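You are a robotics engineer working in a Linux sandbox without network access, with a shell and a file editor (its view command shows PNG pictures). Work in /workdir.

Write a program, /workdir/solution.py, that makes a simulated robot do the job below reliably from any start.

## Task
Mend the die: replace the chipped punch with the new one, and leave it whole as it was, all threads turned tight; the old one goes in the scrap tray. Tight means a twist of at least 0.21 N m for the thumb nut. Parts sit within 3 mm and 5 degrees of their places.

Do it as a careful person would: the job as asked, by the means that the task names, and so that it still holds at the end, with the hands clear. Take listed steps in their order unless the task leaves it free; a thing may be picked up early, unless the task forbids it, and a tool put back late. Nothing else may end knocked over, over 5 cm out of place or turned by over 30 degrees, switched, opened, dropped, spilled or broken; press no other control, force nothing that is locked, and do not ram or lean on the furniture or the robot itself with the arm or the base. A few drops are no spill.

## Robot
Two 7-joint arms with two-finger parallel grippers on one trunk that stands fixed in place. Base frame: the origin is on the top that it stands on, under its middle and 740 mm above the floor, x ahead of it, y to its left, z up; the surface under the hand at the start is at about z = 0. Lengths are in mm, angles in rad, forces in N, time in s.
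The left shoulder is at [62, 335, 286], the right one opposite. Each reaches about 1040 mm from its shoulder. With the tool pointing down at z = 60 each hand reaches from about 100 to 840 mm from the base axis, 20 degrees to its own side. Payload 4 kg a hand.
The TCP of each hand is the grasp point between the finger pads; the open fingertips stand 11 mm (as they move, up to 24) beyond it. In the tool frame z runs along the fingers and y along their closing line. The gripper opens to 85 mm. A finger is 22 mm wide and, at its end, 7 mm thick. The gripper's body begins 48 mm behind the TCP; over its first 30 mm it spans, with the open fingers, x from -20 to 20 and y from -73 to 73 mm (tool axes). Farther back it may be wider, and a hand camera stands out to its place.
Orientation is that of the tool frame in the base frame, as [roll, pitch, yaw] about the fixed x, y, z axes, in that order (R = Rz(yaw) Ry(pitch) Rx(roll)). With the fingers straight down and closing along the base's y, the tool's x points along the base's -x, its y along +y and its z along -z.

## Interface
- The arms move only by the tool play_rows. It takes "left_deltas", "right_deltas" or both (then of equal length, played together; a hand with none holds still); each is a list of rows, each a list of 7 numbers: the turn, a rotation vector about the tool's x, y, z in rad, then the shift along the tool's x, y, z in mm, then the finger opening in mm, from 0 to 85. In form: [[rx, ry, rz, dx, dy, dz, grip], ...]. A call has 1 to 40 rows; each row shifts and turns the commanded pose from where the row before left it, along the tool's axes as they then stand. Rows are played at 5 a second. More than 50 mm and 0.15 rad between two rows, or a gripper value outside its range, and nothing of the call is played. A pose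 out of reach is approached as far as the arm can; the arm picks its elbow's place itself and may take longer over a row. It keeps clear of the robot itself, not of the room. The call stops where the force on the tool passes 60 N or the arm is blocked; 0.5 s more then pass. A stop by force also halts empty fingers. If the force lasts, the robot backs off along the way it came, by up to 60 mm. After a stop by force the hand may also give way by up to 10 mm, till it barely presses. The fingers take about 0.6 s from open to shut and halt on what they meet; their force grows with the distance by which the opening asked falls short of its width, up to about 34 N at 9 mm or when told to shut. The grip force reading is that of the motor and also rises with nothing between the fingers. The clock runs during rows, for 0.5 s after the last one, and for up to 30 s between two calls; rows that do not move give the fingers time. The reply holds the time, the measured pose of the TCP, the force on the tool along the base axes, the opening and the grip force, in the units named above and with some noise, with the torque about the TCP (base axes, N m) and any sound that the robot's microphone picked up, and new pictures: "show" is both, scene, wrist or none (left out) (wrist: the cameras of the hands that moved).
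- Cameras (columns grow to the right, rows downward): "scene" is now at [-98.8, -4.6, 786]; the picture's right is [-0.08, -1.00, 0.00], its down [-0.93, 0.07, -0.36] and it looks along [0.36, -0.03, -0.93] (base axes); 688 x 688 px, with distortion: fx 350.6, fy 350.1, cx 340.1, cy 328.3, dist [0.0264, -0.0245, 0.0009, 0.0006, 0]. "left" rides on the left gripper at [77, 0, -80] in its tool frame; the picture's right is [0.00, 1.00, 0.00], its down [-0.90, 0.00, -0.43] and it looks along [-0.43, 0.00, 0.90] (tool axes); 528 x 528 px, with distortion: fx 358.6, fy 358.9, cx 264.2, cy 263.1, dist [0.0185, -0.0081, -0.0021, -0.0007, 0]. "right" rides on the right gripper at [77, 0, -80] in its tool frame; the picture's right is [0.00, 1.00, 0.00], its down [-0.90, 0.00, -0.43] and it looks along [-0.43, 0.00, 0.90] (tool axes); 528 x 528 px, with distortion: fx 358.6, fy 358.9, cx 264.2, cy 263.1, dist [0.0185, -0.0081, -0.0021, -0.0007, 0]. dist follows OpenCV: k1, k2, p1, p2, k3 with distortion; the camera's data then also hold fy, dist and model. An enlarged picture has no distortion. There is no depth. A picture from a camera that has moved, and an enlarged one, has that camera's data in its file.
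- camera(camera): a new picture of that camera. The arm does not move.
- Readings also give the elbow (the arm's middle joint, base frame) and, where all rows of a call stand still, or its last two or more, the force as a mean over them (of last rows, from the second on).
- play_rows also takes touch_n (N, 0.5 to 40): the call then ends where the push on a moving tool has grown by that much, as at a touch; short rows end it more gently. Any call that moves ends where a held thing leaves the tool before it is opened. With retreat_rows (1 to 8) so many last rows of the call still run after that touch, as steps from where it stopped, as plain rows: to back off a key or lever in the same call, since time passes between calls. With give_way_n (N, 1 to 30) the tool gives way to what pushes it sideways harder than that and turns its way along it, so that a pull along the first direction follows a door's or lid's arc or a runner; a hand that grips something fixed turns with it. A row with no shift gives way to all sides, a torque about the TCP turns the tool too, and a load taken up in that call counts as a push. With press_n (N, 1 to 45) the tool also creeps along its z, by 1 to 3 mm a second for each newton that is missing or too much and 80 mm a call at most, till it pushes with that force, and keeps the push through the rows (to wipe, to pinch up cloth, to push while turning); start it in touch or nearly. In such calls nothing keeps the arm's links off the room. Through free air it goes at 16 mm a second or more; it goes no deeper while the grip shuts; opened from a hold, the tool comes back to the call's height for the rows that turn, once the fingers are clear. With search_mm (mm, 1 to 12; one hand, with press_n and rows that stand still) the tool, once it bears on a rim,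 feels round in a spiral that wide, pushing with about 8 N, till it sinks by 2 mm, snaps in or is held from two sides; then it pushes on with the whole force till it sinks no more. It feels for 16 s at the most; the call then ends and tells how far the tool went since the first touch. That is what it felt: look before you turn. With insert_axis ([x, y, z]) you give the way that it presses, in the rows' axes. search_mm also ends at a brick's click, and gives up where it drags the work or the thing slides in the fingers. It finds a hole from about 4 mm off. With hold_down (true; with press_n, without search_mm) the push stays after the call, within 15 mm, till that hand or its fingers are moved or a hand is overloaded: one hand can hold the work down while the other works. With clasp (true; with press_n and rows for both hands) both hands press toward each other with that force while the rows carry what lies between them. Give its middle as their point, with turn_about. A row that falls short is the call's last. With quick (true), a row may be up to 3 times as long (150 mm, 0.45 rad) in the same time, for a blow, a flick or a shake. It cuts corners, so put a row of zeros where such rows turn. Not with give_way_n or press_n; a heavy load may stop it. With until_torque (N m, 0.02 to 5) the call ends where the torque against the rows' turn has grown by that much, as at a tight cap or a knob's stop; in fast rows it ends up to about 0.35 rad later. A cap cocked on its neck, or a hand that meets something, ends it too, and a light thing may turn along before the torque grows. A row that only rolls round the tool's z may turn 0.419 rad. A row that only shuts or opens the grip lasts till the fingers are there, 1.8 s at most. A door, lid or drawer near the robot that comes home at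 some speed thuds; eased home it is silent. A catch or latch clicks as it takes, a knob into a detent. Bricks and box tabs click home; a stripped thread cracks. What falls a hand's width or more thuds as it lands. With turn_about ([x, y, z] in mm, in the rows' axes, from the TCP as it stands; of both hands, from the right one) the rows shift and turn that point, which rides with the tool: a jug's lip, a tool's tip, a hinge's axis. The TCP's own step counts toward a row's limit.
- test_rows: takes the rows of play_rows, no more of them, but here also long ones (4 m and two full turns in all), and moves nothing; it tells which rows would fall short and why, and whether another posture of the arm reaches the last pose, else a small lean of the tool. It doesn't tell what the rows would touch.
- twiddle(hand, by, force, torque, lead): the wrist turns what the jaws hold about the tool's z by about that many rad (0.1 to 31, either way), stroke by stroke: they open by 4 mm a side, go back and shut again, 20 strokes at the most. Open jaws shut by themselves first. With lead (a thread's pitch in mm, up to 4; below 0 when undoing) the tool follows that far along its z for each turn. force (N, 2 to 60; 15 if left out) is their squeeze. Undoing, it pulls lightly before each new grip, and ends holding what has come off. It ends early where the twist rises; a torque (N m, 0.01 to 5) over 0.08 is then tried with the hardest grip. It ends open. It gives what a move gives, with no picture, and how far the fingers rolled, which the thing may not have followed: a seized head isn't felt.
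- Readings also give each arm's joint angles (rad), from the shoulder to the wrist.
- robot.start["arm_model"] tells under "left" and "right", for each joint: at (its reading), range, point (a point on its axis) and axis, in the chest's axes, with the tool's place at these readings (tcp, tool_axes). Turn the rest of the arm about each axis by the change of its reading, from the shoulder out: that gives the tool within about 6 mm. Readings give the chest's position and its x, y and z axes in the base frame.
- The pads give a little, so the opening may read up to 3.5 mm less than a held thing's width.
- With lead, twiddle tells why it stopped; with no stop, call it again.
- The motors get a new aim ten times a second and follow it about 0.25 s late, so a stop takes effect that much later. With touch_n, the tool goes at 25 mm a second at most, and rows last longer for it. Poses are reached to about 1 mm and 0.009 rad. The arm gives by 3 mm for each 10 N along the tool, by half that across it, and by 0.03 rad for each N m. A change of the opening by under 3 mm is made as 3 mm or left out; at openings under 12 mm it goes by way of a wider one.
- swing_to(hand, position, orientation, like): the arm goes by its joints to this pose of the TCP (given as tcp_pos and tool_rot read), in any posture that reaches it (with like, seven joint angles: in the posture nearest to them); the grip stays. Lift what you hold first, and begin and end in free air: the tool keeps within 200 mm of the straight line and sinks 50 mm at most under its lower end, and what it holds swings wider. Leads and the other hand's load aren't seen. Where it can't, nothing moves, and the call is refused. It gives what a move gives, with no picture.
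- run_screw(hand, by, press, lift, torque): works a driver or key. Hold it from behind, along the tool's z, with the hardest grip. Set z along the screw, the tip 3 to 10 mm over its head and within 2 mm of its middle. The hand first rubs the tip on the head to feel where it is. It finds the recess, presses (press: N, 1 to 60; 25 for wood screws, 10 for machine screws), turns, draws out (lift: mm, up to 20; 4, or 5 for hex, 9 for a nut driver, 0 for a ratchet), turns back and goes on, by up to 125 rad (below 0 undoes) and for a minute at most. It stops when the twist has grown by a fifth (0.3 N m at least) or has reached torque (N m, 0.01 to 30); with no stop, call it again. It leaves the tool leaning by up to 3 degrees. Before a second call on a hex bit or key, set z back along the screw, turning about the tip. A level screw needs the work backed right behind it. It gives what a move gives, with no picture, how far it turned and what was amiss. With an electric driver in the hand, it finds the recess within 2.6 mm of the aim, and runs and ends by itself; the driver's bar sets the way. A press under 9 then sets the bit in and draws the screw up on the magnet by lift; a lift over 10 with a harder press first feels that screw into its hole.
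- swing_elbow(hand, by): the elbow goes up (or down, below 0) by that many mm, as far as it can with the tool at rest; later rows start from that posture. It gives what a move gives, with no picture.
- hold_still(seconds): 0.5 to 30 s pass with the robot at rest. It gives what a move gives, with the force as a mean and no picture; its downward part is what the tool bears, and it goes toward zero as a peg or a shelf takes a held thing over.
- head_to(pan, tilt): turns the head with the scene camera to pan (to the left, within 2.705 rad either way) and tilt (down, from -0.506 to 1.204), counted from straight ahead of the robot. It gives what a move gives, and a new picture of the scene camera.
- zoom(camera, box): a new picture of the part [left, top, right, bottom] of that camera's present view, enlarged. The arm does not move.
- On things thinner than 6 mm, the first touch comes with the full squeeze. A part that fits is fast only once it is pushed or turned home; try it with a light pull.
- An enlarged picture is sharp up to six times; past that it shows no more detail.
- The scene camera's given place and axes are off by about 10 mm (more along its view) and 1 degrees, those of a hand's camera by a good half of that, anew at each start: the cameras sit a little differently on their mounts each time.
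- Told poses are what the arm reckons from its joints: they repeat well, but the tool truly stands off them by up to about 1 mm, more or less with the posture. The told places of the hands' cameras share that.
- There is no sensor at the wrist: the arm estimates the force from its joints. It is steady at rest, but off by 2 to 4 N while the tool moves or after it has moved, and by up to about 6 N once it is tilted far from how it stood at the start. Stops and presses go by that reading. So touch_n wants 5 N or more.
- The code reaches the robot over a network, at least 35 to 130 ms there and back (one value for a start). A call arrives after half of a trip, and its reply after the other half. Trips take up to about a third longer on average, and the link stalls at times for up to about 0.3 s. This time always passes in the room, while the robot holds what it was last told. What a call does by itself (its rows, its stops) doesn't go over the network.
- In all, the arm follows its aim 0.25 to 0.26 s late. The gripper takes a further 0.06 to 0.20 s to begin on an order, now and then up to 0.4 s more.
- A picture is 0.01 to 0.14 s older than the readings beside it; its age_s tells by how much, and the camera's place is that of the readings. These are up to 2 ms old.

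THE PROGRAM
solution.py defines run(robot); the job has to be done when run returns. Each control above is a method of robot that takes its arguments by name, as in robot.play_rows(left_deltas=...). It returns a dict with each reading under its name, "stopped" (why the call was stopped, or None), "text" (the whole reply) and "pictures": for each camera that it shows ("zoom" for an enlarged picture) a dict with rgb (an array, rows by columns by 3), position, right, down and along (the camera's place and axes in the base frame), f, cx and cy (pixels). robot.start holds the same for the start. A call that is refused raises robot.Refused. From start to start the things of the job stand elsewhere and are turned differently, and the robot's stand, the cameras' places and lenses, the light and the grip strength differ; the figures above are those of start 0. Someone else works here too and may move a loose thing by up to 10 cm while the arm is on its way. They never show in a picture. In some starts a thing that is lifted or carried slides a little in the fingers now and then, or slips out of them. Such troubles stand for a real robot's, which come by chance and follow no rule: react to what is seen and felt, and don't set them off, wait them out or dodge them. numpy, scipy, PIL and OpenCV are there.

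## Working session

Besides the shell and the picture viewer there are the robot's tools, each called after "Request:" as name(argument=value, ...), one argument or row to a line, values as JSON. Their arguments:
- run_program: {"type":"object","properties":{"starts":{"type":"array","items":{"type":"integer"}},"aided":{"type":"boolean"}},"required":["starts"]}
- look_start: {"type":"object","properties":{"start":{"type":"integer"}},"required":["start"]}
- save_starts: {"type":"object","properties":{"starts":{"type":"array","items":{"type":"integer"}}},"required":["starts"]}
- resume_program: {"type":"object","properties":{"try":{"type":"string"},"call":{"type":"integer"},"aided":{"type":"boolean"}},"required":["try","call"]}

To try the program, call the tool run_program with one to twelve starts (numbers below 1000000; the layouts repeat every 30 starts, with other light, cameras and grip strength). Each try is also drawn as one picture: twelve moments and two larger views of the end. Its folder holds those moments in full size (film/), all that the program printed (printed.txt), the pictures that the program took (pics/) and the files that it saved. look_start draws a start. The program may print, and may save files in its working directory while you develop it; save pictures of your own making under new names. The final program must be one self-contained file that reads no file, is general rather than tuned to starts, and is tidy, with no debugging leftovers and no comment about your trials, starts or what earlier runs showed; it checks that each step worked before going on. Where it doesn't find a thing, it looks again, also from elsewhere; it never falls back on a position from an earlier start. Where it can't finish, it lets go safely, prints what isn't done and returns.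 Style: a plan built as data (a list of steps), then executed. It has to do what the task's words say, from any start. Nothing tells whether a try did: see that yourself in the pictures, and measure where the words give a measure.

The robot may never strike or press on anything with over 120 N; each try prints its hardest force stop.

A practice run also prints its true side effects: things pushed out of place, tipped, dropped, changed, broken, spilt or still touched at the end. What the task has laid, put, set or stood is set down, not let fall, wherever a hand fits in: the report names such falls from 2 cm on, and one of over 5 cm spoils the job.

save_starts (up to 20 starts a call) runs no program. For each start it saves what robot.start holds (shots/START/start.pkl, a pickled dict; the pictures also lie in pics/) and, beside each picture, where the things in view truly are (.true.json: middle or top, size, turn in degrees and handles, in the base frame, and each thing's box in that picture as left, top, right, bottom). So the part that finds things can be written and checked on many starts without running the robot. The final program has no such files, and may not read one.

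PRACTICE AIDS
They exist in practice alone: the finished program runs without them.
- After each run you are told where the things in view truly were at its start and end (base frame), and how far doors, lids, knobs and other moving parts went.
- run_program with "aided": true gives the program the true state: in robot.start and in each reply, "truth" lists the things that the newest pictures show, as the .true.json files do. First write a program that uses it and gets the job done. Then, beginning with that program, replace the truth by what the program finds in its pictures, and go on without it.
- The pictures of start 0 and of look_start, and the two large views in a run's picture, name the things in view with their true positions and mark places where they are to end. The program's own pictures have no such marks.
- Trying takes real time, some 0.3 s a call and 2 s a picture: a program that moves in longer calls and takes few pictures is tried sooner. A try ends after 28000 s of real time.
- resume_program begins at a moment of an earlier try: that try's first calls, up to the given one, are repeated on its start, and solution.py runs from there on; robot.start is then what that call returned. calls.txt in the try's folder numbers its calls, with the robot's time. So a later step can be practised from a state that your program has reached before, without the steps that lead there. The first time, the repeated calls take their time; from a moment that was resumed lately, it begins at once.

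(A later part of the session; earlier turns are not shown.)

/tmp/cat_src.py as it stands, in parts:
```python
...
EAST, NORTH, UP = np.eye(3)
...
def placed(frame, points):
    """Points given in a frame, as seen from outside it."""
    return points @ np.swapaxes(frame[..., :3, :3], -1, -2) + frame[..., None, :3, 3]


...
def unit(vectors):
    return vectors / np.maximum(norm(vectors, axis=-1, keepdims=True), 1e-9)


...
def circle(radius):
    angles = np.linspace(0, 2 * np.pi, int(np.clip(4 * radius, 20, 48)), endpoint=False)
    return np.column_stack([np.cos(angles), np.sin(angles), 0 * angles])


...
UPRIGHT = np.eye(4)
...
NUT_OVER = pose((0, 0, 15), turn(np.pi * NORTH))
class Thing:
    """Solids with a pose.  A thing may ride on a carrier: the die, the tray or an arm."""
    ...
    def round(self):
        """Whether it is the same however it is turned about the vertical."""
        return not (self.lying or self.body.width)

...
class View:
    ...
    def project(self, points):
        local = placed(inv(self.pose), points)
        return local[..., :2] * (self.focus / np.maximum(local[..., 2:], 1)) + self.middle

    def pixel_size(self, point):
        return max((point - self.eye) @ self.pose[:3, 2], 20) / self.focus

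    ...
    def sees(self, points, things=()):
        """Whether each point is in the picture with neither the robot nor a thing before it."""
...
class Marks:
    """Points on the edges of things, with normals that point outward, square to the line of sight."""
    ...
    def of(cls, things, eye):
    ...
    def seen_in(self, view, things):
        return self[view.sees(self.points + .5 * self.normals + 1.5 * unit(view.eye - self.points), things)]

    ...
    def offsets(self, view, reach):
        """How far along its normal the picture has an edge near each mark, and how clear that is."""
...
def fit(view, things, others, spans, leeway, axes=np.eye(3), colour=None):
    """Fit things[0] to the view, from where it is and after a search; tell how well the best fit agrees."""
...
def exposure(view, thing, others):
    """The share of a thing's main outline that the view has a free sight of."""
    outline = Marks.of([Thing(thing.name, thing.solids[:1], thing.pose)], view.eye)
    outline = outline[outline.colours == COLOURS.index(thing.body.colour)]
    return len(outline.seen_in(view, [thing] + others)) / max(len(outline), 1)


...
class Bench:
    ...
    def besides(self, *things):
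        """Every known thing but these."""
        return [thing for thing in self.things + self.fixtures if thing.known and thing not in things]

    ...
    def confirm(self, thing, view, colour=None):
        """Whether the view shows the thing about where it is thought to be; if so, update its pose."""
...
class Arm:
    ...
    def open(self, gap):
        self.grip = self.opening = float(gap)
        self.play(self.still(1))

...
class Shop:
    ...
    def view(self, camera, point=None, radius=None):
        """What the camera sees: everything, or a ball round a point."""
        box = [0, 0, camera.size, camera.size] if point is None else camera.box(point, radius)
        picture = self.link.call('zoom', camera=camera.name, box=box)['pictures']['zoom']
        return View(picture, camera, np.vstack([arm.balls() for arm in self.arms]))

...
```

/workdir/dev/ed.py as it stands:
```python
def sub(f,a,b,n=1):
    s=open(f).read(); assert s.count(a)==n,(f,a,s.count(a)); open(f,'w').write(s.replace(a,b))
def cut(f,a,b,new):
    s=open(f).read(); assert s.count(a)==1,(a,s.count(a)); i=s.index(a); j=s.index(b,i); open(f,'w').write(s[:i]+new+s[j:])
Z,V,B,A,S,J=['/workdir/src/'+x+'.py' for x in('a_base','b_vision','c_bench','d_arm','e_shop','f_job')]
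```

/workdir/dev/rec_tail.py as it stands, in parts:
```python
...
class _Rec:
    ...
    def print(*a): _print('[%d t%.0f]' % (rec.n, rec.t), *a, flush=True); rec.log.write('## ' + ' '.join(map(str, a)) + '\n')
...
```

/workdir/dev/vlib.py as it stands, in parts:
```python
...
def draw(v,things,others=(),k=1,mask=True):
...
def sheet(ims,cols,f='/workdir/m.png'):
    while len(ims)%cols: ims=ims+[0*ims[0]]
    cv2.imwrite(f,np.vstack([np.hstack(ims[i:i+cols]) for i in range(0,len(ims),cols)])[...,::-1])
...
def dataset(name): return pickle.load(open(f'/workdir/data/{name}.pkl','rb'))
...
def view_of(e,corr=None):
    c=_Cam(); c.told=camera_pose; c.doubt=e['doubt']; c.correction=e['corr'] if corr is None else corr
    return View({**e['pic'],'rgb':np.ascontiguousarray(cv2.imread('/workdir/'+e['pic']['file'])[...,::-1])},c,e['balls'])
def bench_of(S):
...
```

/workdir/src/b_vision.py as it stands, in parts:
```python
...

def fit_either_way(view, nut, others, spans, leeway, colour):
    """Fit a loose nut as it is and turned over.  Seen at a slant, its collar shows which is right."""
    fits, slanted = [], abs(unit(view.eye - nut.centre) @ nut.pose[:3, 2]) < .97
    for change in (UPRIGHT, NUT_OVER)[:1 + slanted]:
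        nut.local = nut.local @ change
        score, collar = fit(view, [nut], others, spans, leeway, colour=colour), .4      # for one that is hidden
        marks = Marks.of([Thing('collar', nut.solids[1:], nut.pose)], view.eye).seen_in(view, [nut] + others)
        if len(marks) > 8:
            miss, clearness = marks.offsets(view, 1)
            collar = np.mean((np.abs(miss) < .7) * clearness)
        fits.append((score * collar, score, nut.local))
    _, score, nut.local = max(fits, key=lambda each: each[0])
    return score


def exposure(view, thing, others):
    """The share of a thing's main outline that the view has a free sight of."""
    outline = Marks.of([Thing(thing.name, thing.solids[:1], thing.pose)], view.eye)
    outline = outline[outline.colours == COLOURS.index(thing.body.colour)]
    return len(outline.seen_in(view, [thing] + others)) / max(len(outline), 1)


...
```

```bash
cd /workdir && cat > /tmp/e.py <<'EOF'
exec(open('/workdir/dev/ed.py').read())
cut(V,'def fit_either_way(','def exposure(','''def collar_odds(view, nut, others):
    """How far the view bears out the side on which a nut's collar is taken to be: 1 where it cannot tell."""
    if nut.lying:
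        marks = Marks.of([Thing('collar', nut.solids[1:], nut.pose)], view.eye).seen_in(view, [nut] + others)
        if len(marks) < 8:
            return 1
        miss, clearness = marks.offsets(view, 1)
        return 2.5 * np.mean((np.abs(miss) < .7) * clearness)
    radii = np.linspace(6.2, 12.2, 25)
    face = placed(nut.pose, radii[:, None, None] * circle(9) + nut.body.top * UP)
    seen = view.sees(face.reshape(-1, 3) + UP, others).reshape(len(radii), -1).all(0)
    if not nut.upright or seen.mean() < .6 or unit(view.eye - nut.centre)[2] > .97:
        return 1
    shades = cv2.remap(view.rgb, view.project(face[:, seen]).astype(np.float32), None, cv2.INTER_LINEAR)
    shades = np.log(shades.sum(-1) + 20)
    steps = np.ptp(shades - np.polyval(np.polyfit(radii, shades, 1), radii[:, None]), axis=0)
    return 10 if np.percentile(steps, 70) < .14 else .1        # the face without the collar is smooth


def fit_either_way(view, nut, others, spans, leeway, colour):
    """Fit a loose nut as it is and turned over, and keep the likelier."""
    fits = []
    for odds, change in ((1 if nut.lying else 3, UPRIGHT), (1, NUT_OVER)):
        nut.local = nut.local @ change
        score = fit(view, [nut], others, spans, leeway, colour=colour)
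        fits.append((odds * score * collar_odds(view, nut, others), score, nut.local))
    _, score, nut.local = max(fits, key=lambda each: each[0])
    return score


''')
EOF
python /tmp/e.py && export OMP_NUM_THREADS=1 OPENBLAS_NUM_THREADS=1 && time python dev/t17.py 024_start210 024_start211 024_start215 024_start227 023_start197
```

```text
rim 58 bad 6 over 54 bad 12 time 3.5039010047912598
real	2m7.385s
user	3m27.787s
sys	0m0.288s
```

View /workdir/m.png

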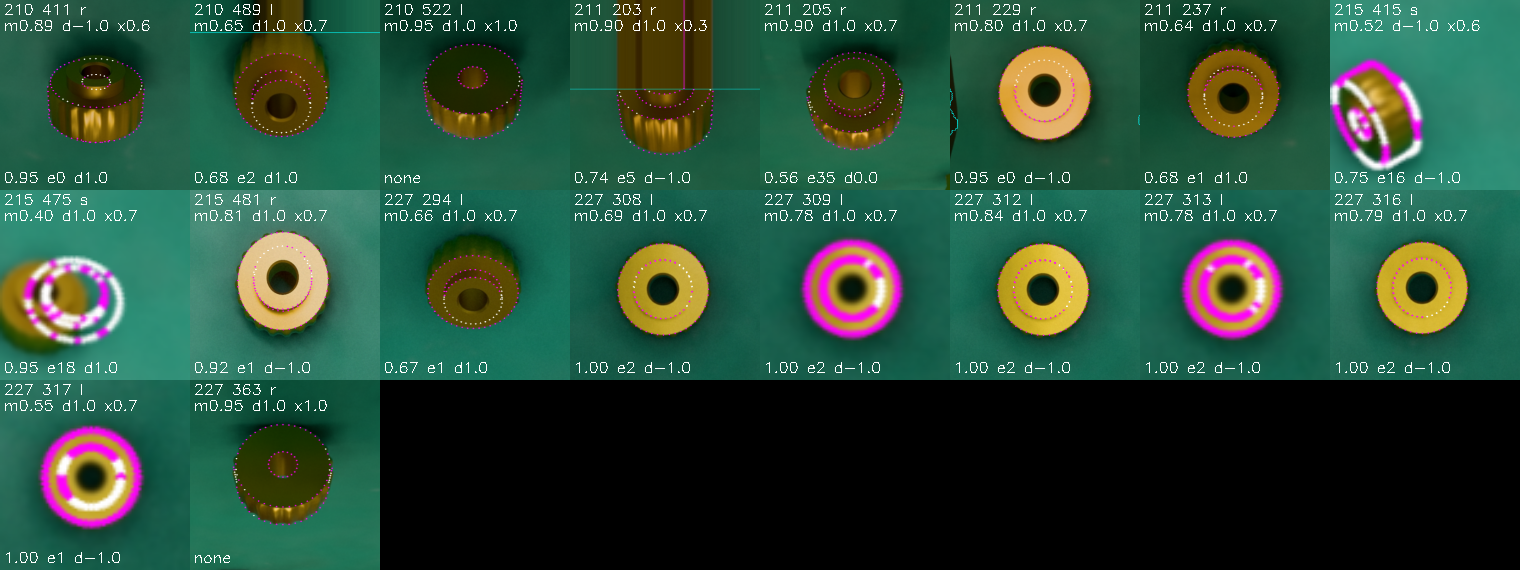

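```bash
cd /workdir && cat > dev/t18.py <<'EOF'
"""false flips on all harvested views of nuts on the bench"""
exec(open('/workdir/dev/vlib.py').read())
import multiprocessing as mp
def one(run):
    out=[]
    for e in dataset(run):
        fn=e['fn'].split('<')
        for nm in('first nut','second nut'):
            a=e['after']['things'][nm]
            if not a['known'] or a['carrier'] or a['pose'][2,2]<.7: continue
            if fn[0]=='locate' and e['who']!=nm or fn[0]=='check_hold': continue
            if run=='023_start197' and nm=='first nut' and e['n']>580: continue
            b=bench_of(e['after']); t=b[nm]; v=view_of(e); o=b.besides(t)
            if exposure(v,t,o)<.6: continue
            ok=b.confirm(t,v,'other' if 'straddle' in fn else None)
            out.append((run,e['n'],'<'.join(fn[:2]),e['cam'],ok,t.upright))
    return out
R=sum(mp.Pool(2).map(one,sys.argv[1:],1),[])
print(len(R),'unconfirmed',sum(not r[4] for r in R),'flipped',sum(not r[5] for r in R))
for r in R:
    if not r[5] or not r[4] and r[2].startswith('locate'): print(*r)
EOF
export OMP_NUM_THREADS=1 OPENBLAS_NUM_THREADS=1 && time python dev/t18.py $(ls data | grep -E '^0(1[6-9]|2[0-3])' | sed 's/.pkl//') | tail -30; awk 'length>120' src/*.py; cat dev/all.sh dev/build.sh
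```

```text
1096 unconfirmed 17 flipped 1
016_start38 484 locate<straddle right False True
016_start39 526 locate<hover left False True
018_start71 523 locate<straddle left False True
018_start80 325 calibrate<engage right True False
020_start138 491 locate<straddle left False True
#!/bin/bash
# usage: all.sh OUT flags seeds...
export OMP_NUM_THREADS=1 OPENBLAS_NUM_THREADS=1; cd /workdir; out=$1; fl=$2; shift 2
printf '%s\n' "$@" | xargs -P2 -I{} python3 dev/mock.py {} $fl > $out 2>&1
#!/bin/sh
cd /workdir
if [ "$1" = final ]; then cat src/[a-z]_*.py > solution.py; else cat src/[a-z]_*.py dev/rec_tail.py > solution.py; fi
python3 -m py_compile solution.py && wc -l solution.py
real	1m40.070s
user	3m14.573s
sys	0m0.846s
```

```bash
cd /workdir && cat src/d_arm.py; sed -n 92,116p src/f_job.py
```

```text
# ---------------------------------------------------------------------------------------- arms

ELBOW_UP = np.array([0, .4, 0, 1.6, 0, 1.1, 0])     # a posture with the tool down and the elbow over the arm
LEVELS = (0, 170, 210, 270, 340, 420)               # the heights at which a hand may cross the bench
HOP = np.array([.8, .8, .8, .8, .8, .8, 1.6])       # the most that each joint turns in one swing
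MARGINS = np.array([.1, .03, .1, .03, .1, .03, .15])  # what each joint keeps from its ends
LEAVING = 50                                        # the room that a hand needs over a nut to let it go
TRIAL = .28                                         # the roll over which a twist is felt


def hand_balls(gap):
    """Balls (x, y, z, radius) in the tool frame that cover the gripper, its camera and the wrist."""
    tip, half, balls = fingertip(gap), gap / 2, []
    for side in (-1, 1):
        balls += [(x, side * (half + out), tip - 1.5, 1.5) for x in (-10, 10) for out in (1, 6)]
        balls += [(x, side * (half + 4), tip - back, 4.5) for x in (-7, 0, 7) for back in (4.5, 12, 20)]
        balls += [(x, side * (half + out), tip - back, radius) for x in (-5, 5)
                  for out, back, radius in ((8, 29, 8.5), (15, 39, 10))]
        balls += [(0, side * (half + 19), tip - 53, 16), (0, side * (half / 2 + 36), -50, 18),
                  (0, side * 47, -72, 23), (0, side * (half / 2 + 10), -44, 15), (-36, side * 7, -104, 21)]
    balls += [(58, y, -149, 21) for y in (-29, 0, 29)]
    balls += [(0, 0, -70, 23), (80, 0, -91, 23), (50, 0, -118, 20), (0, 0, -112, 42)]
    return np.array(balls + [(0, 0, z, 47) for z in (-150, -190, -230, -270)])


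def hand_on(part):
    """The balls of a hand that shuts on the part or lets go of it."""
    return np.vstack([hand_balls(part.opening), hand_balls(part.girth)])


def hand_rising(part):
    """The balls of an upright hand on the part, and of the room that it needs to leave upward."""
    return np.vstack([hand_on(part), hand_on(part) - (0, 0, LEAVING, 0)])


def balls_at(frame, balls):
    centres = placed(frame, balls[:, :3])
    return np.concatenate([centres, np.broadcast_to(balls[:, 3:], centres.shape[:-1] + (1,))], -1)


class Chain:
    """The joints of one arm.  Every method takes many postures at once."""

    def __init__(self, model, chest):
        self.rest_angles, self.limits = np.array(model['at']), np.array(model['range'])
        self.points, self.axes = np.add(model['point'], chest), unit(np.array(model['axis']))
        self.tool = pose(np.add(model['tcp'], chest), turn(turn_of(np.array(model['tool_axes']).T)))
        self.cross = np.cross(np.eye(3), self.axes[:, None])
        self.shoulder = self.points[1]

    def forward(self, angles):
        """The tool's pose, and a point on each joint's axis with the direction of that axis."""
        change = (angles - self.rest_angles)[..., None, None]
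        turns = np.eye(3) + np.sin(change) * self.cross + (1 - np.cos(change)) * (self.cross @ self.cross)
        axes, shift, points, directions = np.eye(3), np.zeros(angles.shape[:-1] + (3,)), [], []
        for joint, (point, axis) in enumerate(zip(self.points, self.axes)):
            points.append(axes @ point + shift)
            axes = axes @ turns[..., joint, :, :]
            directions.append(axes @ axis)
            shift = points[-1] - axes @ point
        return pose(shift, axes) @ self.tool, np.stack(points, -2), np.stack(directions, -2)

    def toward(self, angles, goals):
        """One least-motion step of the joints toward the goals, and how far off the tool was."""
        tool, points, axes = self.forward(angles)
        twist = turn_of(goals[..., :3, :3] @ np.swapaxes(tool[..., :3, :3], -1, -2))
        error = np.concatenate([(goals - tool)[..., :3, 3] / 1000, twist], -1)
        rates = np.concatenate([np.cross(axes, tool[..., None, :3, 3] - points) / 1000, axes], -1)
        step = rates @ np.linalg.solve(np.swapaxes(rates, -1, -2) @ rates + 1e-5 * np.eye(6), error[..., None])
        step = step[..., 0] / np.maximum(1, np.abs(step).max((-1, -2))[..., None] / .4)
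        return angles + step, norm(error, axis=-1)

    def reach(self, angles, goals, steps):
        """The postures near these that come nearest to the goals, and whether they get there."""
        for _ in range(steps):
            angles, error = self.toward(angles, goals)
        return angles, error < .004

    def solve(self, goals):
        """The postures with the elbow up that come nearest to the goals, and whether they get there."""
        tool, points, axes = self.forward(ELBOW_UP)
        wrists = goals[..., :3, 3] - norm(points[5] - tool[:3, 3]) * goals[..., :3, 2]
        swing = wrapped(bearing(wrists - points[1]) - bearing(points[5] - points[1]))
        angles = np.zeros(swing.shape + (7,)) + ELBOW_UP
        angles[..., 0] += swing * np.sign(axes[0, 2])
        angles[..., 6] += (heading(goals) - heading(tool) - swing) * np.sign(axes[6, 2])
        angles, reached = self.reach(angles, goals, 12)
        return wrapped(angles), reached

    def trail(self, angles, path):
        """The postures in which the arm follows a path from this one, as far as it can."""
        postures = []
        for goal in path:
            angles, reached = self.reach(angles, goal, 3)
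            if not reached:
                break
            postures.append(angles)
        return np.reshape(postures, (-1, 7))

    def aloft(self, bearings, radius):
        """Poses of a tool that points down, high over the bench at these bearings from the shoulder."""
        places = self.shoulder + radius * (turn(np.outer(bearings, UP)) @ EAST) + 100 * UP
        return pose(places, pointing(bearings - np.pi / 2))

    def hops(self, first, last, radius):
        """Postures that lead from first to last in short swings: directly, or round the shoulder at this radius."""
        corners = np.array([first, last])
        if radius:
            between = self.solve(self.aloft(bearing(self.forward(corners)[1][:, 5] - self.shoulder), radius))[0]
            between[:, 6] = corners[:, 6]
            corners = np.array([first, *between, last])
        legs = [np.linspace(a, b, int(np.max(np.abs(b - a) / HOP)) + 2)[1:] for a, b in zip(corners, corners[1:])]
        return np.vstack([first, *legs])

    def balls(self, angles, carried):
        """Balls that cover the arm's links and what is given in the tool's frame."""
        tool, points, _ = self.forward(angles)
        shoulder, elbow, wrist = (points[..., joint, None, :] for joint in (1, 3, 5))
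        centres = np.concatenate([shoulder + (elbow - shoulder) * np.linspace(0, 1, 9)[:, None],
                                  elbow + (wrist - elbow) * np.linspace(0, 1, 7)[1:, None]], -2)
        links = np.concatenate([centres, np.full(centres.shape[:-1] + (1,), 54.)], -1)
        return np.concatenate([links, balls_at(tool, carried)], -2)

    def slack(self, angles):
        """How far each joint is from its ends, and the elbow and the wrist from being straight, beyond a margin."""
        spare = np.minimum(angles - self.limits[:, 0], self.limits[:, 1] - angles)
        return np.concatenate([spare - MARGINS, angles[..., [3, 5]] - .3], -1)

    def strain(self, angles, start):
        """A cost for having little slack; it is infinite with none, unless there was no more at the start."""
        slack = self.slack(angles)
        cost = 100 * np.maximum(.22 - slack[..., :7], 0).sum(-1) + 60 * np.maximum(.5 - slack[..., 7:].min(-1), 0)
        return np.where((slack > np.minimum(self.slack(start) - .05, 0)).all(-1), cost, np.inf)


def clearances(balls, obstacles):
    """The distance of each ball, but for those at the shoulder, from the bench and from each obstacle."""
    centres, radii = balls[..., 3:, :3], balls[..., 3:, 3]
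    gaps = [centres[..., 2]] + [thing.distance(centres) - thing.doubt for thing in obstacles]
    return np.stack([gap - radii for gap in gaps], -2)


def line(start, end, pace=30):
    """The poses that lead straight from start to end, one for each row."""
    way, twist = (end - start)[:3, 3], turn_of(start[:3, :3].T @ end[:3, :3])
    count = int(max(norm(way) / pace, norm(twist) / .13)) + 1
    share = np.arange(1, count + 1)[:, None] / count
    return pose(start[:3, 3] + share * way, start[:3, :3] @ turn(share * twist))


class Link:
    """The robot's controls, and its newest readings."""

    def __init__(self, robot):
        self.robot, self.readings = robot, dict(robot.start)

    def call(self, control, **arguments):
        try:
            reply = getattr(self.robot, control)(**arguments)
        except self.robot.Refused as refusal:
            raise NoWay(f'{control} was refused: {refusal}') from None
        self.readings.update(reply)
        return reply


class Arm:
    """One arm with its gripper and its camera."""
    known = True

    def __init__(self, link, name):
        self.link, self.name = link, name
        self.chain = Chain(link.readings['arm_model'][name], link.readings['chest position'])
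        self.camera = Camera(name, link.readings['pictures'][name], 15, self)
        self.upper_arm = Thing('resting upper arm', (rod(126, 345, 700),), pose(self.chain.shoulder * (1, 1, 0)))
        self.grip = self.opening = 85.
        self.load, self.resting = None, False

    def reading(self, what):
        return np.array(self.link.readings[f'{self.name}_{what}'], float)

    @property
    def pose(self):
        return pose(self.reading('tcp_pos'), Rotation.from_euler('xyz', self.reading('tool_rot')).as_matrix())

    @property
    def angles(self):
        return self.reading('joint angles')

    def carried(self):
        """The balls of the hand and of what it holds, in the tool's frame."""
        hand = hand_balls(self.reading('finger_gap'))
        return np.vstack([hand, balls_at(self.load.local, self.load.balls())]) if self.load else hand

    def balls(self):
        links = self.chain.balls(self.angles, np.zeros((0, 4)))
        return np.vstack([links, balls_at(self.pose, hand_balls(self.reading('finger_gap')))])

    def shape(self):
        """The arm as obstacles to the other one."""
        tool, points, _ = self.chain.forward(self.angles)
        things = [Thing('hand', (rod(220, -190, 30), rod(110, -360, -190)), tool, doubt=10)]
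        for start, end in (points[[1, 3]], points[[3, 5]]):
            frame = pose(start, axes_along(end - start))
            things.append(Thing('link', (rod(116, 30, norm(end - start) + 50),), frame, doubt=5))
        return things

    # Planning

    def hazard(self, postures, carried, obstacles, least=0.):
        """A cost for each posture that grows near obstacles; it is infinite within the least distance."""
        cost = self.chain.strain(postures, self.angles)
        able = np.isfinite(cost)
        gaps = clearances(self.chain.balls(postures[able], carried), obstacles)
        nearest, crowding = gaps.min(-1), np.clip(5 - gaps, 0, 5).sum((-1, -2)) / 3
        nearness = (np.clip(25 - nearest, 0, 25) ** 2).sum(-1) / 25
        cost[able] += np.where((nearest > least).all(-1), nearness + crowding, np.inf)
        return cost

    def leeway(self, carried, obstacles):
        """The least distances to keep from here on: none, or a little less than the arm has already."""
        return np.minimum(clearances(self.chain.balls(self.angles, carried), obstacles).min(-1) - 1.5, 0)

    def rate(self, goals, carried, obstacles):
        """The cost of standing at each goal; it is infinite where that cannot be."""
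        postures, reached = self.chain.solve(goals)
        cost = np.full(len(goals), np.inf)
        cost[reached] = self.hazard(postures[reached], carried, obstacles) + 2 * np.abs(postures[reached, 6])
        return cost

    def blind(self, goals, points, obstacles):
        """For each goal, whether something would stand between the hand's camera and the point."""
        eyes = (goals @ self.camera.mount)[:, :3, 3]
        return np.any([thing.hides(eyes, points) for thing in obstacles], axis=0)

    def route(self, goal, obstacles):
        """The best way to the goal: a pose to rise to, postures to swing through, a pose to descend from."""
        start, carried, chain = self.pose, self.carried(), self.chain
        least, options = self.leeway(carried, obstacles), []
        for radii in ((None,), (170, 250, 340, 450)):
            for level in sorted({max(level, min(start[2, 3], goal[2, 3])) for level in LEVELS}):
                out, over = (raised(end, max(level - end[2, 3], 0)) for end in (start, goal))
                up, down = line(start, out, 20), np.concatenate([[over], line(over, goal, 20)])
                rise, fall = chain.trail(self.angles, up), chain.trail(chain.solve(over)[0], down)
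                for radius in radii if len(rise) == len(up) and len(fall) == len(down) else ():
                    hops = chain.hops(rise[-1], fall[0], radius)
                    postures = np.vstack([rise, *np.linspace(hops[:-1], hops[1:], 16, axis=1), fall])
                    times = .01 + np.abs(np.diff(postures, axis=0)).max(-1)
                    cost = times @ (3 + self.hazard(postures[1:], carried, obstacles, least))
                    cost += max(120 - level, 0) / 2
                    if np.isfinite(cost):
                        options.append((cost, out, hops[1:-1], over))
            if options and min(option[0] for option in options) < 40:
                break
        if not options:
            raise NoWay(f'the {self.name} arm finds no way there')
        return min(options, key=lambda option: option[0])[1:]

    def rows(self, path):
        """The rows that lead along the path; what rounding takes from one is made up in the next."""
        rows, reached = [], self.pose
        for goal in path:
            step = inv(reached) @ goal
            twist, shift = np.round(turn_of(step[:3, :3]), 3), np.round(step[:3, 3], 1)
            reached = reached @ pose(shift, turn(twist))
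            rows.append([*twist.tolist(), *shift.tolist(), self.grip])
        return rows

    def accepts(self, path):
        """Whether the robot itself finds that it can follow the path."""
        chosen = np.unique(np.linspace(0, len(path) - 1, 40).round().astype(int))
        reply = self.link.call('test_rows', **{f'{self.name}_deltas': self.rows(path[chosen])})
        return 'fall short' not in reply['text']

    def free_roll(self, way, carried, obstacles):
        """How far the tool can roll about its axis from here, this way round (1 or -1), and then leave upward."""
        path = self.pose @ spun(way * np.arange(1, 66) / 10)
        costs = self.hazard(self.chain.trail(self.angles, path), carried, obstacles, self.leeway(carried, obstacles))
        for count in range(min(np.argmax(np.append(np.isinf(costs), True)), 62), 0, -2):
            further = path[:count + 2]
            if self.accepts(np.concatenate([further, line(further[-1], raised(further[-1], LEAVING), 10)])):
                return count / 10
        return 0

    # Moving

    def play(self, rows, **options):
        """Play any number of rows.  Returns why they were stopped, if they were."""
        self.resting = False
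        for first in range(0, len(rows), 40):
            reply = self.link.call('play_rows', **{f'{self.name}_deltas': rows[first:first + 40]}, **options)
            if any(float(distance) > 3 for distance in re.findall(r'short by ([\d.]+) mm', reply['text'])):
                raise NoWay(f'the {self.name} arm falls short')
            if reply['stopped']:
                return reply['stopped']
        return None

    def still(self, count=1):
        return [[0, 0, 0, 0, 0, 0, self.grip]] * count

    def follow(self, path):
        stopped = self.play(self.rows(path) + self.still())
        if stopped:
            raise Mishap(f'the {self.name} arm was stopped: {stopped}')

    def move(self, goal, pace=20):
        self.follow(line(self.pose, goal, pace))

    def approach(self, goal):
        """Go straight to the goal, ready to stop at a touch."""
        if self.play(self.rows(line(self.pose, goal, 5)), touch_n=12):
            raise Mishap(f'the {self.name} hand met something')

    def align(self, goal):
        """Go to a goal nearby and trim until the arm reports itself there."""
        for _ in range(4):
            self.move(goal)
            off = inv(self.pose) @ goal
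            if norm(off[:2, 3]) < .45 and abs(off[2, 3]) < .7 and norm(turn_of(off[:3, :3])) < .008:
                return

    def feel(self, height, force, pace=2.):
        """Go straight up or down by this height, slowly, unless the tool meets that force first."""
        return self.play(self.rows(line(self.pose, raised(self.pose, height), pace)), touch_n=force)

    def lift(self, height, force, pace):
        """Whether the hand rises by this height against less than that force.  A stretched arm may just bend."""
        goal = self.pose[2, 3] + height
        return not self.feel(height, force, pace) and self.pose[2, 3] > goal - 4.5

    def swing(self, goal, posture):
        self.resting = False
        reply = self.link.call('swing_to', hand=self.name, position=goal[:3, 3].tolist(), like=posture.tolist(),
                               orientation=Rotation.from_matrix(goal[:3, :3]).as_euler('xyz').tolist())
        if reply['stopped']:
            raise Mishap(f'the {self.name} arm was stopped: {reply["stopped"]}')

    def travel(self, goals, obstacles, ends):
        """Go through free air to the first goal from which the hand can go on to its end; tell which it is."""
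        for number, (goal, end) in enumerate(zip(goals[:6], ends)):
            try:
                out, hops, over = self.route(goal, obstacles)
                if out[2, 3] > self.pose[2, 3] + 2:
                    self.move(out, pace=30)
                for posture in hops:
                    self.swing(self.chain.forward(posture)[0], posture)
                self.swing(over, self.chain.solve(over)[0])
            except NoWay:
                continue
            if self.accepts(np.concatenate([line(over, goal), line(goal, end)])):
                if over[2, 3] > goal[2, 3] + 2:
                    self.move(goal, pace=30)
                return number
        raise NoWay(f'the {self.name} arm finds no way there')

    def open(self, gap):
        self.grip = self.opening = float(gap)
        self.play(self.still(1))

    def torques(self):
        """The torque about the tool's axis along a short roll, with the friction of the arm's own joints in it."""
        torques = []
        for _ in range(4):
            self.roll(TRIAL / 4, pace=TRIAL / 7, rest=0)
            torques.append(self.reading('ft_torque')[2])
        return torques

    def shut(self, part):
        self.grip = 0.
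        self.play(self.still(1))
        self.play(self.still(2))
        if not self.grips(part):
            raise Mishap(f'the fingers did not close on the {part.name}')

    def grips(self, part):
        return -5 < self.reading('finger_gap') - part.girth < 3

    def roll(self, angle, rise=0., pace=.2, rest=1, **options):
        """Roll about the tool's axis while drawing back along it."""
        count = int(abs(angle) / pace) + 1
        marks = np.round(np.linspace(0, -rise, count + 1), 1)
        rows = [[0, 0, angle / count, 0, 0, float(step), self.grip] for step in np.diff(marks).round(1)]
        return self.play(rows + self.still(rest), **options)

    def straddle(self, arm, part, lean=0.):
        """From over the part, lower the open fingers to either side of it."""
        lift = part.handle_height + 14
        arm.approach(raised(part.grasp_like(arm.pose, lean), lift))
        self.locate(arm, part, MIRRORING)
        grasp = part.grasp_like(arm.pose, lean)
        arm.align(raised(grasp, lift))
        if arm.feel(grasp[2, 3] - arm.pose[2, 3], 8, pace=3):
            if arm.pose[2, 3] > grasp[2, 3] + 3:
                raise Mishap(f'the fingers met something at the {part.name}')
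            arm.move(raised(arm.pose, 2))

    def draw(self, arm, part, force):
        """Lift the gripped part clear, and tell whether it came; one that holds fast is left where it is."""
        start, carrier = arm.pose, part.carrier
        arm.load, part.local, part.carrier = part, part.held_by(start), arm
        if not (arm.lift(6, force, pace=1) and arm.lift(part.entry if carrier else 10, force + 6, pace=3)):
            if arm.grips(part):
                arm.move(start)
                part.hand_over(carrier)
                arm.load = None
                return False
        self.check_grip(arm)
        return True
```

```bash
cd /workdir && cat > /tmp/c.py <<'EOF'
exec(open('/workdir/dev/vlib.py').read())
ims=[]
for run,n in (('016_start38',484),('016_start39',526),('018_start71',523),('018_start80',325),('020_start138',491)):
    for e in dataset(run):
        if e['n']!=n: continue
        for nm in('first nut','second nut'):
            fn=e['fn'].split('<')
            if fn[0]=='locate' and e['who']!=nm: continue
            b=bench_of(e['after']); t=b[nm]; v=view_of(e); o=b.besides(t); P=t.local
            if t.carrier: continue
            col='other' if 'straddle' in fn else None
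            s1=fit(v,[t],o,[7,7,0,0,0,0],[3,3,0,0,0,0],colour=col); c1=collar_odds(v,t,o)
            im=draw(v,[t],o); c=t.centre; px=v.project(c[None])[0]; r=int(30/v.pixel_size(c)); ims.append(cv2.resize(cv2.getRectSubPix(im,(2*r,2*r),tuple(map(float,px))),(250,250)))
            t.local=t.local@NUT_OVER
            s2=fit(v,[t],o,[7,7,0,0,0,0],[3,3,0,0,0,0],colour=col)
            print(run,n,nm,e['fn'][:30],'%.2f %.1f | %.2f'%(s1,c1,s2),norm((e['before']['things'][nm]['pose']-P)[:3,3]).round(1) if 'before' in e else '')
sheet(ims,6)
EOF
python /tmp/c.py
```

```text
016_start38 484 first nut locate<straddle<take<bring<put 0.00 10.0 | 0.00 0.0
016_start39 526 first nut locate<hover<take<bring<put_on 0.00 10.0 | 0.00 0.0
018_start71 523 first nut locate<straddle<take<bring<put 0.00 10.0 | 0.00 0.0
018_start80 325 first nut calibrate<engage<hover<take<br 1.00 10.0 | 0.41 1.9
018_start80 325 second nut calibrate<engage<hover<take<br 0.72 0.1 | 0.53 1.2
020_start138 491 first nut locate<straddle<take<bring<put 0.00 10.0 | 0.00 0.0
```

View /workdir/m.png

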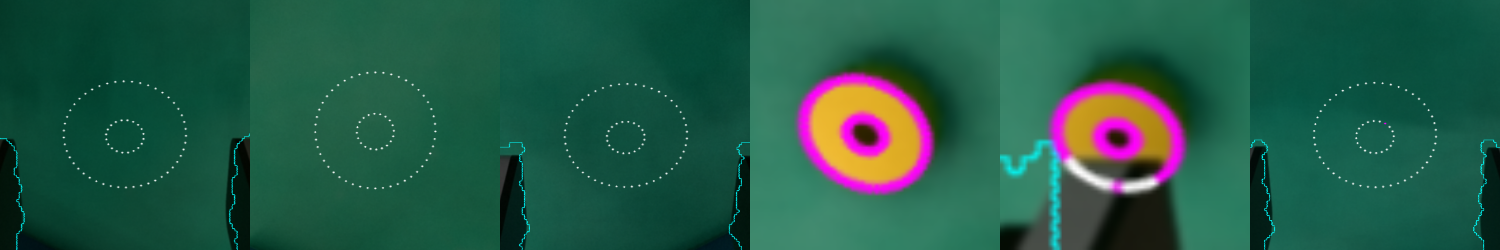

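```bash
cd /workdir && dev/build.sh && (timeout 560 dev/all.sh /tmp/m3.txt -t3 5 14 16 17 2 9 0 21 4 23; cat /tmp/m3.txt | cut -c1-220 | tail -40)
```

```text
1985 solution.py
14 BAD ['shank plate', 'backing plate'] t 645 real 68 {'zoom': 93, 'swing': 59, 'test': 28, 'play': 236} [(76, 'moved new punch [69.38 58.73]')] [('the left arm was stopped: the held thing left', 1), ('room had to be mad
16 BAD ['shank plate', 'new punch'] t 943 real 130 {'zoom': 129, 'swing': 129, 'test': 78, 'play': 251} [(59, 'moved new punch [-66.53  48.14]'), (445, 'MISPLACED shank plate')] [('the left arm was stopped: the held thin
17 BAD ['first nut', 'second nut'] t 736 real 96 {'zoom': 118, 'swing': 74, 'test': 57, 'play': 235} [(566, 'moved scrap tray [59.65 -3.29]')] [('the left arm was stopped: the held thing left', 1), ('the scrap tray has m
2 ok [] t 1206 real 81 {'zoom': 139, 'swing': 74, 'test': 59, 'play': 438} [(34, 'moved die [61.23 35.06]')] []
9 BAD ['first nut', 'second nut'] t 726 real 91 {'zoom': 112, 'swing': 72, 'test': 56, 'play': 215} [(28, 'moved die [-39.26  31.25]')] [('the left arm was stopped: the held thing left', 1), ('no hold brings the first nu
```

```bash
cd /workdir && cat /tmp/m3.txt | cut -c1-900; pgrep -fa mock.py; wc -l dev/mock.py; grep -n "trouble\|TR\b\|flags\|tr&" dev/mock.py | head -20
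```

```text
14 BAD ['shank plate', 'backing plate'] t 645 real 68 {'zoom': 93, 'swing': 59, 'test': 28, 'play': 236} [(76, 'moved new punch [69.38 58.73]')] [('the left arm was stopped: the held thing left', 1), ('room had to be made for the backing plate', 1), ('no hold brings the backing plate there', 10)]
16 BAD ['shank plate', 'new punch'] t 943 real 130 {'zoom': 129, 'swing': 129, 'test': 78, 'play': 251} [(59, 'moved new punch [-66.53  48.14]'), (445, 'MISPLACED shank plate')] [('the left arm was stopped: the held thing left', 1), ('the die is not where it was', 1), ('the views from the right hand do not agree', 10)]
17 BAD ['first nut', 'second nut'] t 736 real 96 {'zoom': 118, 'swing': 74, 'test': 57, 'play': 235} [(566, 'moved scrap tray [59.65 -3.29]')] [('the left arm was stopped: the held thing left', 1), ('the scrap tray has moved', 1), ('no hold brings the first nut there', 12)]
2 ok [] t 1206 real 81 {'zoom': 139, 'swing': 74, 'test': 59, 'play': 438} [(34, 'moved die [61.23 35.06]')] []
9 BAD ['first nut', 'second nut'] t 726 real 91 {'zoom': 112, 'swing': 72, 'test': 56, 'play': 215} [(28, 'moved die [-39.26  31.25]')] [('the left arm was stopped: the held thing left', 1), ('no hold brings the first nut there', 12)]
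264 dev/mock.py
13:    def __init__(s,seed,trouble=0,verbose=False):
14:        s.rng=r=np.random.default_rng(seed); st=start_of(seed); T=truth_of(seed); L=LAY[seed%30]; s.t=0; s.log=[]; s.calls=Counter(); s.trouble=trouble; s.verbose=verbose
31:        s.h={n:0. for n in b.nuts}; s.wound={n:.3 for n in b.nuts}; s.moved=False; s.slipat=r.integers(150,900) if trouble&6 else -1; s.carry=0
83:        if slip and s.trouble&4:
182:            if s.carry*8>=s.slipat>0 and z<20: s.slipat=s.carry*8+s.rng.integers(150,700) if s.trouble&4 else -1; s.note('slip out %s'%p.name); s.release(h,True); s.gap[h]=0; return 'the held thing left'
183:            elif s.trouble&2 and s.rng.random()<.03: s.note('slide %s'%p.name); c=pose(placed(inv(s.true(h)),p.centre[None])[0]); p.local=nudge(c,np.array([s.rng.normal(0,1.5),0,abs(s.rng.normal(0,1.5)),0,s.rng.normal(0,.04),0]))@p.local
186:        if s.trouble&1 and not s.moved:
```

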